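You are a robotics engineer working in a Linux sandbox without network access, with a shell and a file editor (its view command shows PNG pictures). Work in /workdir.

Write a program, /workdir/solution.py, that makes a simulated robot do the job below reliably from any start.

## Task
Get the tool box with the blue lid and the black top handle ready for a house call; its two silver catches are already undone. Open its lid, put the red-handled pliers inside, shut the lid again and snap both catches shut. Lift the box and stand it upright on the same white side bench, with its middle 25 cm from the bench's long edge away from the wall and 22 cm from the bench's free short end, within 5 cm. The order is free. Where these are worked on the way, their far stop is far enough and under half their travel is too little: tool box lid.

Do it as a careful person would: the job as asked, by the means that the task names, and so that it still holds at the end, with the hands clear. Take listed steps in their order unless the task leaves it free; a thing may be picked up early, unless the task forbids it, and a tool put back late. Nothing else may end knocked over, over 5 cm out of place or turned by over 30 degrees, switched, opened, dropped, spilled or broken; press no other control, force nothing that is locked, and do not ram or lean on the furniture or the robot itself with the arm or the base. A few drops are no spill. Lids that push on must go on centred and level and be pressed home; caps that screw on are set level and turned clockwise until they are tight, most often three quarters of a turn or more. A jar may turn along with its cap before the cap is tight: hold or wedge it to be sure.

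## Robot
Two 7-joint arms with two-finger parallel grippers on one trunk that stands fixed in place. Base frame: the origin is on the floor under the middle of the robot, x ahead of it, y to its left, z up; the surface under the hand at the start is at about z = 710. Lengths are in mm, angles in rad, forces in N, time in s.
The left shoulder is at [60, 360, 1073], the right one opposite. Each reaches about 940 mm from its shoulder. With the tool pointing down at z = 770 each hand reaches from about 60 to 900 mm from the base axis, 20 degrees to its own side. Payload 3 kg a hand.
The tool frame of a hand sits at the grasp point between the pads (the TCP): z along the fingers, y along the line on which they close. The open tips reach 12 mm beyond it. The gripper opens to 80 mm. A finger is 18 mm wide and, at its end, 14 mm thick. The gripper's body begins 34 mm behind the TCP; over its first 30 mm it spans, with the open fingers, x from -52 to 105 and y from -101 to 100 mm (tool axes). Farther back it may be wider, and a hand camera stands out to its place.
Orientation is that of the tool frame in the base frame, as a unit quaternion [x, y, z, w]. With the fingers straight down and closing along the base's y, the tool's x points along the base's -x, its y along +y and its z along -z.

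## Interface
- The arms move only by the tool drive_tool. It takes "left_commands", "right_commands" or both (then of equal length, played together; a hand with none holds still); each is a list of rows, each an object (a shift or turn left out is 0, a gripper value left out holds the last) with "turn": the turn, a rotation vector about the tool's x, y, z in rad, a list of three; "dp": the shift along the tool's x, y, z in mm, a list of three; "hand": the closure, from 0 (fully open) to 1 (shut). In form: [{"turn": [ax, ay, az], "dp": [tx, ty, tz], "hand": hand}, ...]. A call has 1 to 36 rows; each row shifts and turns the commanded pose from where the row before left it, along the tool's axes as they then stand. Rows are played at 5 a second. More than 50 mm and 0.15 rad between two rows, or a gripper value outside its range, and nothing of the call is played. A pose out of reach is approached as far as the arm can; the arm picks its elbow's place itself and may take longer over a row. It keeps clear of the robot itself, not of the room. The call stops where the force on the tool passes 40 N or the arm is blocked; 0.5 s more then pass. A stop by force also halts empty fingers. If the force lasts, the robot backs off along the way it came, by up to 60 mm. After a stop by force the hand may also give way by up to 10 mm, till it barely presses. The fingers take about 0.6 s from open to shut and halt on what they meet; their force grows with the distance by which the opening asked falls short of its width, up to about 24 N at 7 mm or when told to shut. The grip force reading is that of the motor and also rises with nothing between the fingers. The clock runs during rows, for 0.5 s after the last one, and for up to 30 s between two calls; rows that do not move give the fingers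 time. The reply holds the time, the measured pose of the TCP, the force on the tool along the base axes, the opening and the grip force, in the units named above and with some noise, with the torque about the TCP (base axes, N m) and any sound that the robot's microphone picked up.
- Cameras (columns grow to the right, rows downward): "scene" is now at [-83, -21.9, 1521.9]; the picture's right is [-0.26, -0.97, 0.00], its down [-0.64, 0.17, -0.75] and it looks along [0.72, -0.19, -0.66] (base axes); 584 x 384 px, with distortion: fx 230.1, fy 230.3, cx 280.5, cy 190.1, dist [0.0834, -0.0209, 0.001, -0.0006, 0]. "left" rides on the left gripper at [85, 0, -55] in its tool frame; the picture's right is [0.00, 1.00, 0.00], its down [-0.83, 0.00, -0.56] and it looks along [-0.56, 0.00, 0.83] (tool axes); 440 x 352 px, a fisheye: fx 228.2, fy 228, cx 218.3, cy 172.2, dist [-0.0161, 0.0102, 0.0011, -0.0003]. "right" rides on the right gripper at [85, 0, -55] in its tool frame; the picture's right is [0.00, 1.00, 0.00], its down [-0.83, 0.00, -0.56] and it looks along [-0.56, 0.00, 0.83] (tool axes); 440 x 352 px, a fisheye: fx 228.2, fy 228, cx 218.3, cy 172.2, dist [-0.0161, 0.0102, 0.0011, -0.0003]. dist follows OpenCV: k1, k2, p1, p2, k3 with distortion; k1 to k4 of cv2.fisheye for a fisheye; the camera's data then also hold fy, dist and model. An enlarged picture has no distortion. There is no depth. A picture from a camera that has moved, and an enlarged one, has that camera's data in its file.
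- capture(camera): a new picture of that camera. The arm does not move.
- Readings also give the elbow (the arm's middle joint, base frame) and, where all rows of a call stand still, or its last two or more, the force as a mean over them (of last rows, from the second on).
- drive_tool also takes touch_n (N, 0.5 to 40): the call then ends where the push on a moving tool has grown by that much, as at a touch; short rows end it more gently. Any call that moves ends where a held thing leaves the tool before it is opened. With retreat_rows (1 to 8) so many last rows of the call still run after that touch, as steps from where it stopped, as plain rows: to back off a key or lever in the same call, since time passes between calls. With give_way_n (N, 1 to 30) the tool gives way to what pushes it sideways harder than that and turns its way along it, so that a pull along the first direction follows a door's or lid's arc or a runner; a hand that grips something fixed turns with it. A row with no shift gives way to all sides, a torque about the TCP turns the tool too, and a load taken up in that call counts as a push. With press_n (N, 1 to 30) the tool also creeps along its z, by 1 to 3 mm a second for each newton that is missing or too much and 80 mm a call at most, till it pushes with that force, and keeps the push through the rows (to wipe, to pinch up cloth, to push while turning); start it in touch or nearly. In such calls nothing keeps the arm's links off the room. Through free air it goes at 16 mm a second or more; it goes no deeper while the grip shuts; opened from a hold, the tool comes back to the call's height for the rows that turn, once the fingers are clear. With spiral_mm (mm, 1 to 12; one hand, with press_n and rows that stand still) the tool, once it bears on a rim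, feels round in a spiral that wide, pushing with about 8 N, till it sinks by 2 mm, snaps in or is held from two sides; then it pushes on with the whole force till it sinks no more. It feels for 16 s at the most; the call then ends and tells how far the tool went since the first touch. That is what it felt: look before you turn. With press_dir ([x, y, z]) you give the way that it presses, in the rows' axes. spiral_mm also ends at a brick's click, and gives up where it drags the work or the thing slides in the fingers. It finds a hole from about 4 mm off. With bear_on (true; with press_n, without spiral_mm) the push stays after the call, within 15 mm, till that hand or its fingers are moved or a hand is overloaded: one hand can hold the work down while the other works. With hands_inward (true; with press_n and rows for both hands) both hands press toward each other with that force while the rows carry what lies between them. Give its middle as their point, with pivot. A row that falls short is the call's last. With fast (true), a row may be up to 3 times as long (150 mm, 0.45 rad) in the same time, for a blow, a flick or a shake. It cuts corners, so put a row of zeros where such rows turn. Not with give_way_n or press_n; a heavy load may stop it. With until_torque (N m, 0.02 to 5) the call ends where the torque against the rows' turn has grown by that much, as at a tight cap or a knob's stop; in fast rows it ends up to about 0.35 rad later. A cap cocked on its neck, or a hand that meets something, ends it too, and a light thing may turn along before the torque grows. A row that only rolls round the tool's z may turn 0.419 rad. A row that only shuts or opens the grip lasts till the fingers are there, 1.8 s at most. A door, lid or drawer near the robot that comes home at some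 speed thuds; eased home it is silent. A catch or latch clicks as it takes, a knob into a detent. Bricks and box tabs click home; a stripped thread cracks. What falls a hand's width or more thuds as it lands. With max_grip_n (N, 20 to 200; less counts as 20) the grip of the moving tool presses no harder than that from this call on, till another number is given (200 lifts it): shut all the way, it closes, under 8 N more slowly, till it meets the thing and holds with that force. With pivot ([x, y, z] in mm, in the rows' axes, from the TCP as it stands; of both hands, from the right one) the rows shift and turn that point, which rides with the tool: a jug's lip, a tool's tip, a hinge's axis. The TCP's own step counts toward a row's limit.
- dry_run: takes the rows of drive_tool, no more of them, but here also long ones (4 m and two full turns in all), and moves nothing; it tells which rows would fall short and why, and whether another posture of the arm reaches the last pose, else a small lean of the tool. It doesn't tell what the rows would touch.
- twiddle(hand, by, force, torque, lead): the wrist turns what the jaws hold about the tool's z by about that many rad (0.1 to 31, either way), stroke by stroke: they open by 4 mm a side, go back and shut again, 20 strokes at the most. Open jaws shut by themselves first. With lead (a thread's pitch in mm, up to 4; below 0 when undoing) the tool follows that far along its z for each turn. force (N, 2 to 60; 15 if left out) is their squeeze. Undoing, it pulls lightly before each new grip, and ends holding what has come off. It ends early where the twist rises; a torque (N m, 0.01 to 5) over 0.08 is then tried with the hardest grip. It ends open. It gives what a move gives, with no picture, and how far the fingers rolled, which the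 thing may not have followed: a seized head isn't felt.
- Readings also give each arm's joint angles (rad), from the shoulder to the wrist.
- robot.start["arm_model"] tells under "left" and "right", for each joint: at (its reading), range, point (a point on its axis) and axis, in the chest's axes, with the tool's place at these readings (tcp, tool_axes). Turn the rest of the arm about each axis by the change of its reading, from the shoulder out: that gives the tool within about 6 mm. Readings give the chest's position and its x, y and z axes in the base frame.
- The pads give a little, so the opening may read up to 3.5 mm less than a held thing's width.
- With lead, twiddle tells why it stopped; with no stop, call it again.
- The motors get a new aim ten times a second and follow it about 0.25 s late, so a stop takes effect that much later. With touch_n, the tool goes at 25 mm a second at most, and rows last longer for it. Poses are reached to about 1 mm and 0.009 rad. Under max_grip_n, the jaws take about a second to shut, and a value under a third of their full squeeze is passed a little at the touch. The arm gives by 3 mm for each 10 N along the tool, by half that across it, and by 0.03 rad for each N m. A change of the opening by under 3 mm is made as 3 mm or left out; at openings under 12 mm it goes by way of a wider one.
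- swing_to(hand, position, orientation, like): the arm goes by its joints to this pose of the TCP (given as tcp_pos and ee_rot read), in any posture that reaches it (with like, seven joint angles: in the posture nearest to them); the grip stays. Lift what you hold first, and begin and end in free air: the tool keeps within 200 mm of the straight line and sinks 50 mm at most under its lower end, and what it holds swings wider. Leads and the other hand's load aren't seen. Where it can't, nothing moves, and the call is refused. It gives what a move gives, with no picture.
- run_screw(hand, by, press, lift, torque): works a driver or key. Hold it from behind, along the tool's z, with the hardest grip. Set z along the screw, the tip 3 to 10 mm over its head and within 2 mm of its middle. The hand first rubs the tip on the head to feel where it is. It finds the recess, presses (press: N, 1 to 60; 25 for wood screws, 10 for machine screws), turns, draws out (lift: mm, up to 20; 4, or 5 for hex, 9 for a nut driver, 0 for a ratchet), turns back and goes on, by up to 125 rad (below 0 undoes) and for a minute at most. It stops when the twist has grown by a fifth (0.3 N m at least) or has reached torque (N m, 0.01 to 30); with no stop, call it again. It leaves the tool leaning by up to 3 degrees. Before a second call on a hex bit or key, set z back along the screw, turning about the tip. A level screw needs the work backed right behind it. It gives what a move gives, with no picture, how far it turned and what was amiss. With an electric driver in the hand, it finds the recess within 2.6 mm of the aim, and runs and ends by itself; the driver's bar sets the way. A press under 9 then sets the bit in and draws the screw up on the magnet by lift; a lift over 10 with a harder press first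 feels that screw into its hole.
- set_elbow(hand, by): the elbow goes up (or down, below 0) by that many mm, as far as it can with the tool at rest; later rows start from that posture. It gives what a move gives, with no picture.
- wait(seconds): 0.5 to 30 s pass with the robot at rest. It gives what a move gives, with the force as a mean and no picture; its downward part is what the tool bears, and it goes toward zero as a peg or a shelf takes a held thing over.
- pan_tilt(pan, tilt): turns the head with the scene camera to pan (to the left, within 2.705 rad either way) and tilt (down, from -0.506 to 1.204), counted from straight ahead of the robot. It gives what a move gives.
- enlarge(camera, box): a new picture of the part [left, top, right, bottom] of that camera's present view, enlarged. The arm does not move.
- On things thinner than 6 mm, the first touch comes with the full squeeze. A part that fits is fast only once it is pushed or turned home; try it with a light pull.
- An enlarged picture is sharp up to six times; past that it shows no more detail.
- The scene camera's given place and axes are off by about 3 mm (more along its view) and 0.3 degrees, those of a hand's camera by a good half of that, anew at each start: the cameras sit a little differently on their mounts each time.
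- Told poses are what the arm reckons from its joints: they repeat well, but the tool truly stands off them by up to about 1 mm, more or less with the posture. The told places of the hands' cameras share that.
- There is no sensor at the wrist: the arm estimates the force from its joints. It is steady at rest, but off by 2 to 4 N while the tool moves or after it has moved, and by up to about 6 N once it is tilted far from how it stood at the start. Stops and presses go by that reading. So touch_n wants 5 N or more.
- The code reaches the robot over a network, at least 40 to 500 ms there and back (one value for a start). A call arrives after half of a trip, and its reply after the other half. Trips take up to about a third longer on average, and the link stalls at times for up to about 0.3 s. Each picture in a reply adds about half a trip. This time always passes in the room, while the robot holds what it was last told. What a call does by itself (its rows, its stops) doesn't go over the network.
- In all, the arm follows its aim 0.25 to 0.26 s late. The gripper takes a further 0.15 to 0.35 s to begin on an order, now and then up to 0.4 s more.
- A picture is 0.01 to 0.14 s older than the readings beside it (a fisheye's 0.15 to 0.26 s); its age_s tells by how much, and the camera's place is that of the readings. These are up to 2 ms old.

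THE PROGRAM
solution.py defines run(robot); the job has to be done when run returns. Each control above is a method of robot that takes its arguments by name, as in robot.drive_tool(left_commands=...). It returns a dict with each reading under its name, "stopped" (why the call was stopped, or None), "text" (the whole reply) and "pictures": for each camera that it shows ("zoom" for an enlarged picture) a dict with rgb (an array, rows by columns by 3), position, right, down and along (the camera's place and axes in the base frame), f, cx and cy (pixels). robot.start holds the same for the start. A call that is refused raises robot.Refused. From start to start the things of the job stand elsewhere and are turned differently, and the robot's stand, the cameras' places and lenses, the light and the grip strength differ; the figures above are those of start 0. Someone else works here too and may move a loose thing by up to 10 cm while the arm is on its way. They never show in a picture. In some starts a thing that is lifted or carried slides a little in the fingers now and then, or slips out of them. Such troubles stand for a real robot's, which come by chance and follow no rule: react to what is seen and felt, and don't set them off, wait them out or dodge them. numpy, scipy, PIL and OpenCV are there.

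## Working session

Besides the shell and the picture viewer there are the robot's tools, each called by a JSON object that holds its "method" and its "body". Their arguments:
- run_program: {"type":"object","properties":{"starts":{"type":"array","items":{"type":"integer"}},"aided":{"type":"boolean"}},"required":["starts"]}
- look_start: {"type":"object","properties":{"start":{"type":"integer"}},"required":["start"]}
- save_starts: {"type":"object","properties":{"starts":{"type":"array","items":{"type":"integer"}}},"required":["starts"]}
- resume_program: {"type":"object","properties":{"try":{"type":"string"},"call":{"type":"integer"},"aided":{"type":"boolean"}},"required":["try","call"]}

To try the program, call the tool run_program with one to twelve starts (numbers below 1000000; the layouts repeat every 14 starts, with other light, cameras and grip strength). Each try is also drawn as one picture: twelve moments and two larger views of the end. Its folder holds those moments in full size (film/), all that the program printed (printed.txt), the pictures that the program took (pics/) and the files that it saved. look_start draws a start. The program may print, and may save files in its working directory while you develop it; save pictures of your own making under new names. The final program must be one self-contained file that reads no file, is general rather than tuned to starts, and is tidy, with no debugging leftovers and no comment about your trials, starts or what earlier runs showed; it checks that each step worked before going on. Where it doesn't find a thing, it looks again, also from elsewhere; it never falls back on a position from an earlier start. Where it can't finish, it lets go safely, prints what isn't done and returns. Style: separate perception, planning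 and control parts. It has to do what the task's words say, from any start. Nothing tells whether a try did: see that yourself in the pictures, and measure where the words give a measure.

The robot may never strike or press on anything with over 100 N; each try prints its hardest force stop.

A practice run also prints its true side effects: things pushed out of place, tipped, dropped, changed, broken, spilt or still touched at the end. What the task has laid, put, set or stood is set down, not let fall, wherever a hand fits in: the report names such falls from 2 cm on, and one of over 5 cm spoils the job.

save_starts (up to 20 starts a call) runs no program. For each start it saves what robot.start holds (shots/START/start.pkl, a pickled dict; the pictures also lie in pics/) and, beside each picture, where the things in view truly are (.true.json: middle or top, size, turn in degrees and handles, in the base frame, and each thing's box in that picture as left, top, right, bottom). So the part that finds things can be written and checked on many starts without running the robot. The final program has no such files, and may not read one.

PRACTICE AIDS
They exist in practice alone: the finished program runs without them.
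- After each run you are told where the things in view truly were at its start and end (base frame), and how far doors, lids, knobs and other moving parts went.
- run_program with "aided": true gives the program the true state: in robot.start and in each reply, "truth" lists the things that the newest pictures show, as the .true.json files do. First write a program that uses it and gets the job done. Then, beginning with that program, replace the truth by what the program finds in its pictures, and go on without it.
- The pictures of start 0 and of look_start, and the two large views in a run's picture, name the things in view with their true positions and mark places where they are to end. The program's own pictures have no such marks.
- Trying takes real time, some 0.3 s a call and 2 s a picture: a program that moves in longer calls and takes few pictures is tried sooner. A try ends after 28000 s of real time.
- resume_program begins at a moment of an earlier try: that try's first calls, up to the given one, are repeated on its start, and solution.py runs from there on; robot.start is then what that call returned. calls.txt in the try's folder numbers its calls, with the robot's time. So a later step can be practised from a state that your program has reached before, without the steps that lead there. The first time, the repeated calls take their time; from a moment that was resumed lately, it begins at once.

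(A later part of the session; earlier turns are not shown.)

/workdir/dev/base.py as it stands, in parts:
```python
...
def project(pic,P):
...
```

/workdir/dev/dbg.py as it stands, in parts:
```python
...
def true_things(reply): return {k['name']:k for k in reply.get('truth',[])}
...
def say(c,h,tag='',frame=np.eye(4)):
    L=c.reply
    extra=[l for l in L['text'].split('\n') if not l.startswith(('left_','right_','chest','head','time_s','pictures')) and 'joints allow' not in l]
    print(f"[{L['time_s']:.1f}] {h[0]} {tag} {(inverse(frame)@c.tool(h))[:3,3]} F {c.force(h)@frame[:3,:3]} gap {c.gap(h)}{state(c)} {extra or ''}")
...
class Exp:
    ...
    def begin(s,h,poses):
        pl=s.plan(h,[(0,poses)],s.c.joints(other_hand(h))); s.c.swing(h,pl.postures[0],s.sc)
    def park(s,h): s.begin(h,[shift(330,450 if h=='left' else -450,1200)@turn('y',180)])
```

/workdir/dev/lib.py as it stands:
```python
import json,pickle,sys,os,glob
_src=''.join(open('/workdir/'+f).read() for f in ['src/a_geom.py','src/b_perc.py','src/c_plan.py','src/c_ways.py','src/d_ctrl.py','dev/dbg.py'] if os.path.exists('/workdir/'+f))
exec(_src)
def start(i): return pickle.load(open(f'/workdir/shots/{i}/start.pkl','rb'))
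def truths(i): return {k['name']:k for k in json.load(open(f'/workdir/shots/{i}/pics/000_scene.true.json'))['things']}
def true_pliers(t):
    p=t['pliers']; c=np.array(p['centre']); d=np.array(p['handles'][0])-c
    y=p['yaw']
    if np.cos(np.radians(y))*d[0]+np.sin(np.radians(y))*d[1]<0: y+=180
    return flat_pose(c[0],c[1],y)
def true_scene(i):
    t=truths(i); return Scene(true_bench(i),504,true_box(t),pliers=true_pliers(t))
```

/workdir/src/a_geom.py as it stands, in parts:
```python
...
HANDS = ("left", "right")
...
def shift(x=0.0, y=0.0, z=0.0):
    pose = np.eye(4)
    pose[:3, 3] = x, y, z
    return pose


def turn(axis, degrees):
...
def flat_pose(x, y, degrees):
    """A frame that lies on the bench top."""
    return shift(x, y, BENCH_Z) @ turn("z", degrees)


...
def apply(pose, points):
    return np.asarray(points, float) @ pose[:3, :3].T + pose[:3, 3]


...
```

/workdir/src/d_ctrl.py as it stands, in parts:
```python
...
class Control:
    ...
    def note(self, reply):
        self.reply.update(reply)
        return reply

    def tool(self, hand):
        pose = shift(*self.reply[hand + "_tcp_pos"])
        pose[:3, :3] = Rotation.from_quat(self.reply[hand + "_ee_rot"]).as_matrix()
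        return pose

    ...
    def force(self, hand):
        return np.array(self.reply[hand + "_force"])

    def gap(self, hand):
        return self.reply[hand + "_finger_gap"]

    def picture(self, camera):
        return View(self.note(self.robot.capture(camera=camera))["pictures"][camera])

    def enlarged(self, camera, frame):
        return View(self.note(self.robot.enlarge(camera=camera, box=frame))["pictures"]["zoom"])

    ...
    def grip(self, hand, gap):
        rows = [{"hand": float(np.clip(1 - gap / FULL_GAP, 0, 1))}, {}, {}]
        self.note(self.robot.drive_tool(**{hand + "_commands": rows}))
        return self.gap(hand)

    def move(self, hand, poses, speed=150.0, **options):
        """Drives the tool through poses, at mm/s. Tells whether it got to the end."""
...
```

View /workdir/tmp/v.png

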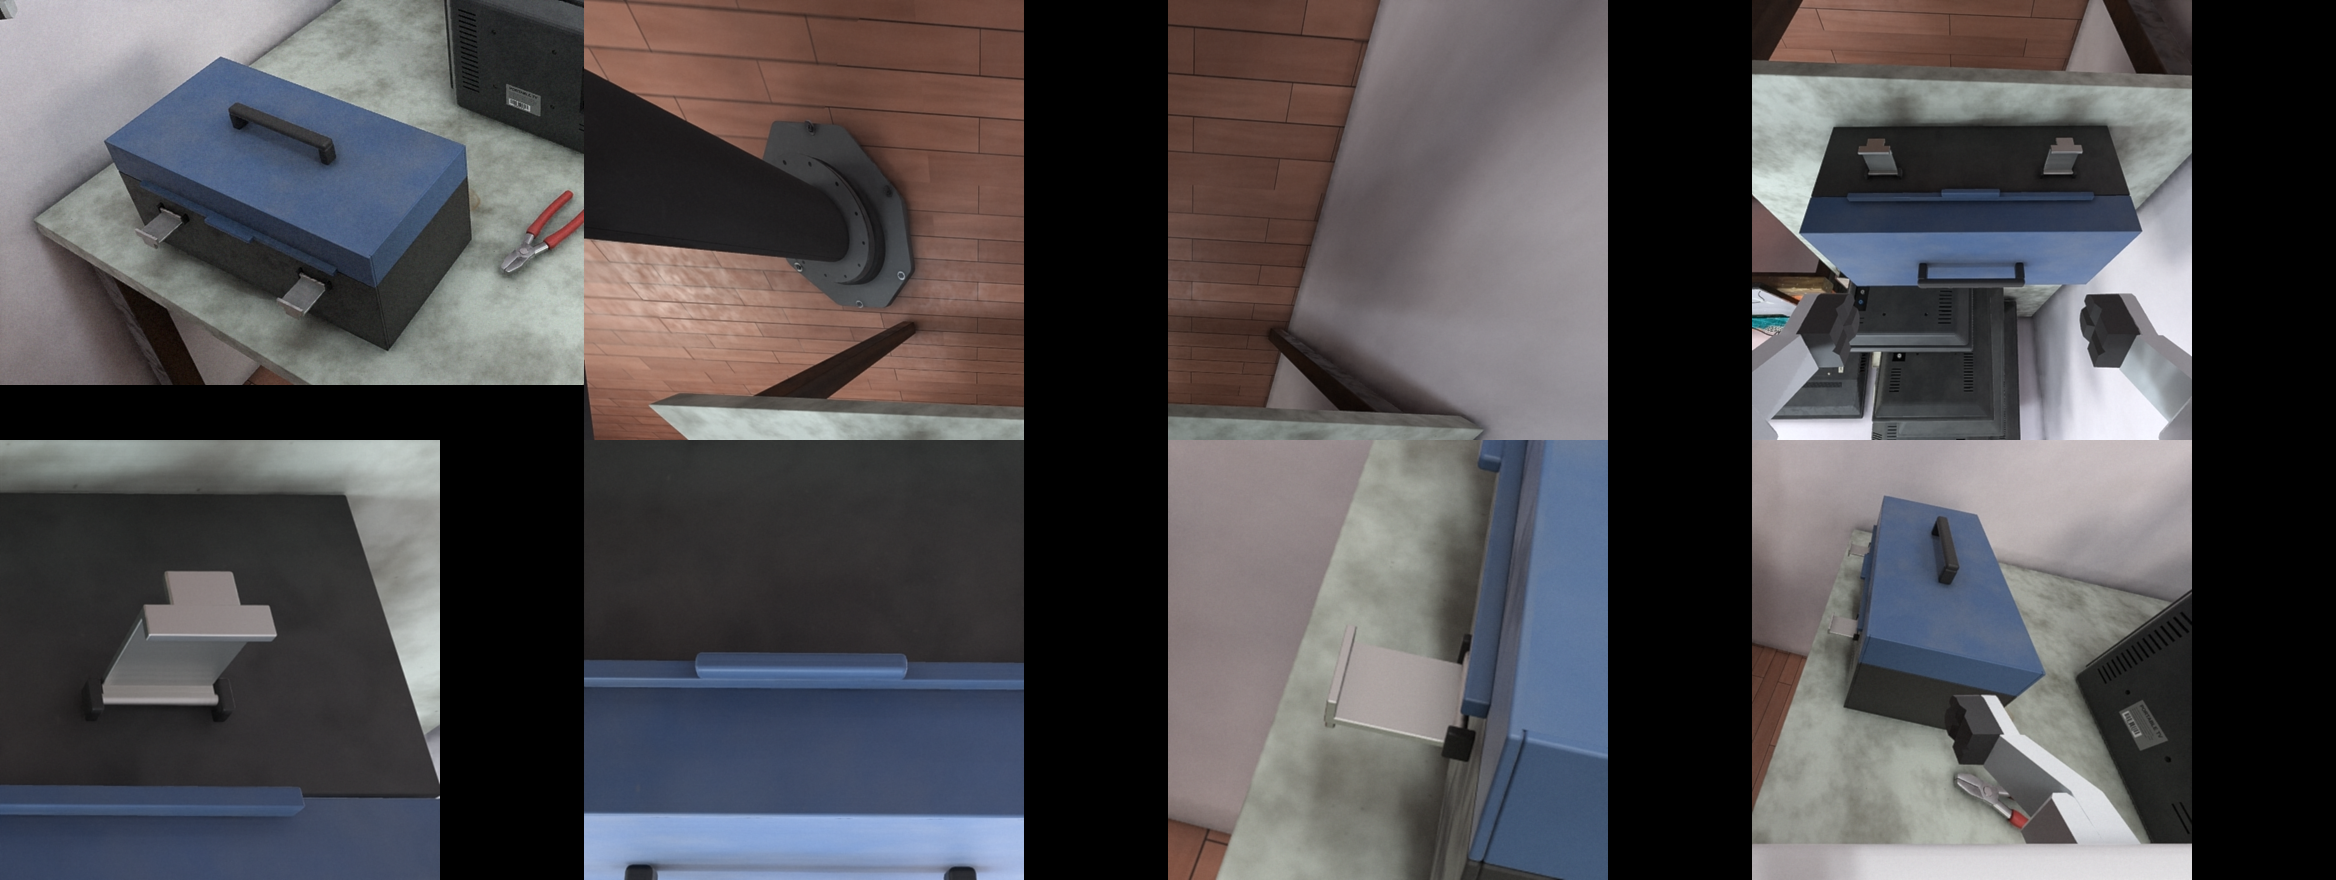

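```bash
cd /workdir; cat >> dev/dbg.py <<'EOF'
def true_pliers(t):
    p=t['pliers']; c=np.array(p['centre']); d=np.array(p['handles'][0])-c
    y=p['yaw']
    if np.cos(np.radians(y))*d[0]+np.sin(np.radians(y))*d[1]<0: y+=180
    return flat_pose(c[0],c[1],y)
def which(robot):
    import json
    b=true_things(robot.start)['tool box']['centre']
    d=[np.hypot(*(np.array([k for k in json.load(open(f'/workdir/shots/{i}/pics/000_scene.true.json'))['things'] if k['name']=='tool box'][0]['centre'])-b)[:2]) for i in range(14)]
    return int(np.argmin(d))
EOF
cat > dev/x5.py <<'EOF'
class View:
    def __init__(s,p): s.p=p
def run(robot):
    E=Exp(robot,which(robot)); c=E.c; sc=E.sc; B=sc.box
    for h in HANDS: E.park(h)
    P=true_pliers(true_things(robot.start)); h='right'
    def save(n,p): pickle.dump((p,true_things(c.reply),c.tool(h)),open(n+'.pkl','wb'))
    top=P@shift(z=260)@turn('x',180)@turn('y',34)@shift(-85,0,55)
    E.begin(h,[top]); save('top',c.picture(h).p); save('topz',c.enlarged(h,[130,84,306,260]).p)
    for x,roll in ((-20,0),(-32,0),(22,180),(35,180)):
        G=lambda z: P@shift(x,0,z)@turn('x',180)@turn('z',roll)
        E.begin(h,[G(130),G(15)]); c.grip(h,65); save(f'above{x}',c.picture(h).p)
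        c.move(h,[G(30)]); 
        if x==-20: c.move(h,[G(8)],10,touch_n=6); say(c,h,'bench',P); c.move(h,[G(25)])
        c.move(h,[G(16)],50); c.note(robot.wait(seconds=1)); f0=c.force(h)
        c.grip(h,0); say(c,h,'grip',P)
        c.move(h,[G(70)],80); c.note(robot.wait(seconds=1)); print('w',c.force(h)-f0,c.reply[h+'_torque'],c.gap(h),true_things(c.reply).get('pliers'))
        save(f'held{x}',c.picture(h).p); 
        c.move(h,[G(16)],50); c.grip(h,65); c.move(h,[G(130)]); c.picture(h)
        P=true_pliers(true_things(c.reply))
EOF
cat src/a_geom.py src/c_plan.py src/d_ctrl.py dev/dbg.py dev/x5.py > solution.py
```

```text
(no output)
```

{"method": "run_program", "body": {"starts": [1], "aided": true}}

```text
start 1: the program ran to its end; ended at 110 s after 66 calls; force stops 0; side effects: none; picture: runs/018_start1/film.png
truly, at the start (base frame, mm): tool box lid middle [823.0, 73.0, 874.0], turned to -0.0 degrees (shut 0.0, open 105.0); pliers middle [463.0, -81.0, 718.0], turned 52.0 degrees; tool box middle [822.0, 73.0, 771.0], turned -45.0 degrees; left tool box catch middle [653.0, 62.0, 796.0], turned to 90.0 degrees (shut 0.0, open 90.0); right tool box catch middle [811.0, -96.0, 796.0], turned to 90.0 degrees (shut 0.0, open 90.0); white side bench top [530.0, -177.0, 710.0], turned -135.0 degrees
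truly, at the end (base frame, mm): tool box lid middle [823.0, 73.0, 874.0], turned to -0.0 degrees (shut 0.0, open 105.0); pliers middle [477.0, -102.0, 718.0], turned 57.0 degrees; tool box middle [822.0, 73.0, 771.0], turned -45.0 degrees; left tool box catch middle [653.0, 62.0, 796.0], turned to 90.0 degrees (shut 0.0, open 90.0); right tool box catch middle [811.0, -96.0, 796.0], turned to 90.0 degrees (shut 0.0, open 90.0); white side bench top [530.0, -177.0, 710.0], turned -135.0 degrees; portable television middle [760.0, -430.0, 835.0], turned -135.0 degrees
truly, parts that move: tool box lid turns from 0 (shut) to 105 (open) degrees: -0 at the start, -0 to -0 on the way, -0 at the end; left tool box catch turns from 0 (shut) to 90 (open) degrees: 90 at the start, 90 to 90 on the way, 90 at the end; right tool box catch turns from 0 (shut) to 90 (open) degrees: 90 at the start, 90 to 90 on the way, 90 at the end
[22.1] r bench [-20.2  -0.5  12.5] F [ 0.8 -1.2  1.8] gap 65.0 lid -0.0 cL 90.0 cR 90.0 box [822.0, 73.0, 771.0] -45.0 0 ["stopped in row 11 (right hand): the force on the tool changed by as much as was asked; the commanded pose now lies on the row's line, as far along as the tool got"]
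[28.2] r grip [-19.7   0.2  15.9] F [1.1 2.3 1.1] gap 44.2 lid -0.0 cL 90.0 cR 90.0 box [822.0, 73.0, 771.0] -45.0 0 
w [-1.8  3.3 -4.6] [-0.05, 0.03, 0.05] 42.8 {'name': 'pliers', 'centre': [468.0, -87.0, 763.0], 'size': [173.0, 40.0, 16.0], 'yaw': 48.0, 'tilt': 36, 'foot_top_z': [706.0, 821.0], 'handles': [[441.0, -106.0, 740.0]]}
[50.4] r grip [-32.    0.2  16.2] F [-0.8 -0.2  0.6] gap 33.5 lid -0.0 cL 90.0 cR 90.0 box [822.0, 73.0, 771.0] -45.0 0 
w [-1.1  0.1 -3.6] [-0.03, 0.02, -0.03] 32.5 {'name': 'pliers', 'centre': [470.0, -96.0, 759.0], 'size': [173.0, 40.0, 16.0], 'yaw': 45.0, 'tilt': 31, 'foot_top_z': [706.0, 811.0], 'handles': [[440.0, -115.0, 738.0]]}
[77.0] r grip [21.7 -0.1 15.8] F [-0.8  1.2 -0.5] gap 54.0 lid -0.0 cL 90.0 cR 90.0 box [822.0, 73.0, 771.0] -45.0 0 
w [ 0.3 -1.5 -1.7] [0.05, 0.1, 0.21] 54.0 {'name': 'pliers', 'centre': [472.0, -101.0, 772.0], 'size': [173.0, 40.0, 16.0], 'yaw': 53.0, 'tilt': 1, 'foot_top_z': [763.0, 781.0], 'handles': [[442.0, -128.0, 771.0]]}
[98.9] r grip [35.6  0.3 15.7] F [-0.2  0.4  1.2] gap 55.5 lid -0.0 cL 90.0 cR 90.0 box [822.0, 73.0, 771.0] -45.0 0 
w [ 0.2  1.2 -4.1] [-0.01, 0.16, -0.04] 55.2 {'name': 'pliers', 'centre': [477.0, -101.0, 771.0], 'size': [173.0, 40.0, 16.0], 'yaw': 57.0, 'tilt': 0, 'foot_top_z': [763.0, 780.0], 'handles': [[449.0, -131.0, 771.0]]}
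```

```bash
cd /workdir; cat > tmp/t2.py <<'EOF'
exec(open('/workdir/dev/lib.py').read())
sys.path.insert(0,'/workdir/dev'); from base import project
from PIL import Image
p,t,tool=pickle.load(open('runs/018_start1/topz.pkl','rb'))
P=true_pliers(t); print(t['pliers'])
xs=np.arange(-110,110,.25); ys=np.arange(60,-60,-.25)
X,Y=np.meshgrid(xs,ys)
uv=project(p,apply(P,np.c_[X.ravel(),Y.ravel(),np.full(X.size,9)])).astype(np.float32).reshape(*X.shape,2)
im=cv2.remap(p['rgb'],uv[...,0],uv[...,1],cv2.INTER_CUBIC)
for x in range(-100,101,20): cv2.line(im,((x+110)*4,0),((x+110)*4,480),(0,0,255) if x else (255,255,0),1)
for y in range(-40,41,20): cv2.line(im,(0,(60-y)*4),(880,(60-y)*4),(0,0,255) if y else (255,255,0),1)
Image.fromarray(im).save('tmp/a.png')
W=Image.new('RGB',(1760,480+704)); W.paste(Image.fromarray(im),(0,0)); W.paste(Image.fromarray(p['rgb']),(900,0))
for k,x in enumerate((-20,-32,22,35)):
    for j,n in enumerate(('above','held')):
        W.paste(Image.fromarray(pickle.load(open(f'runs/018_start1/{n}{x}.pkl','rb'))[0]['rgb']),(440*k,480+352*j))
W.save('tmp/v.png')
EOF
python3 tmp/t2.py
```

```text
{'name': 'pliers', 'centre': [463.0, -81.0, 718.0], 'size': [173.0, 40.0, 16.0], 'yaw': 52.0, 'tilt': 1, 'foot_top_z': [708.0, 727.0], 'handles': [[432.0, -108.0, 717.0]]}
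```

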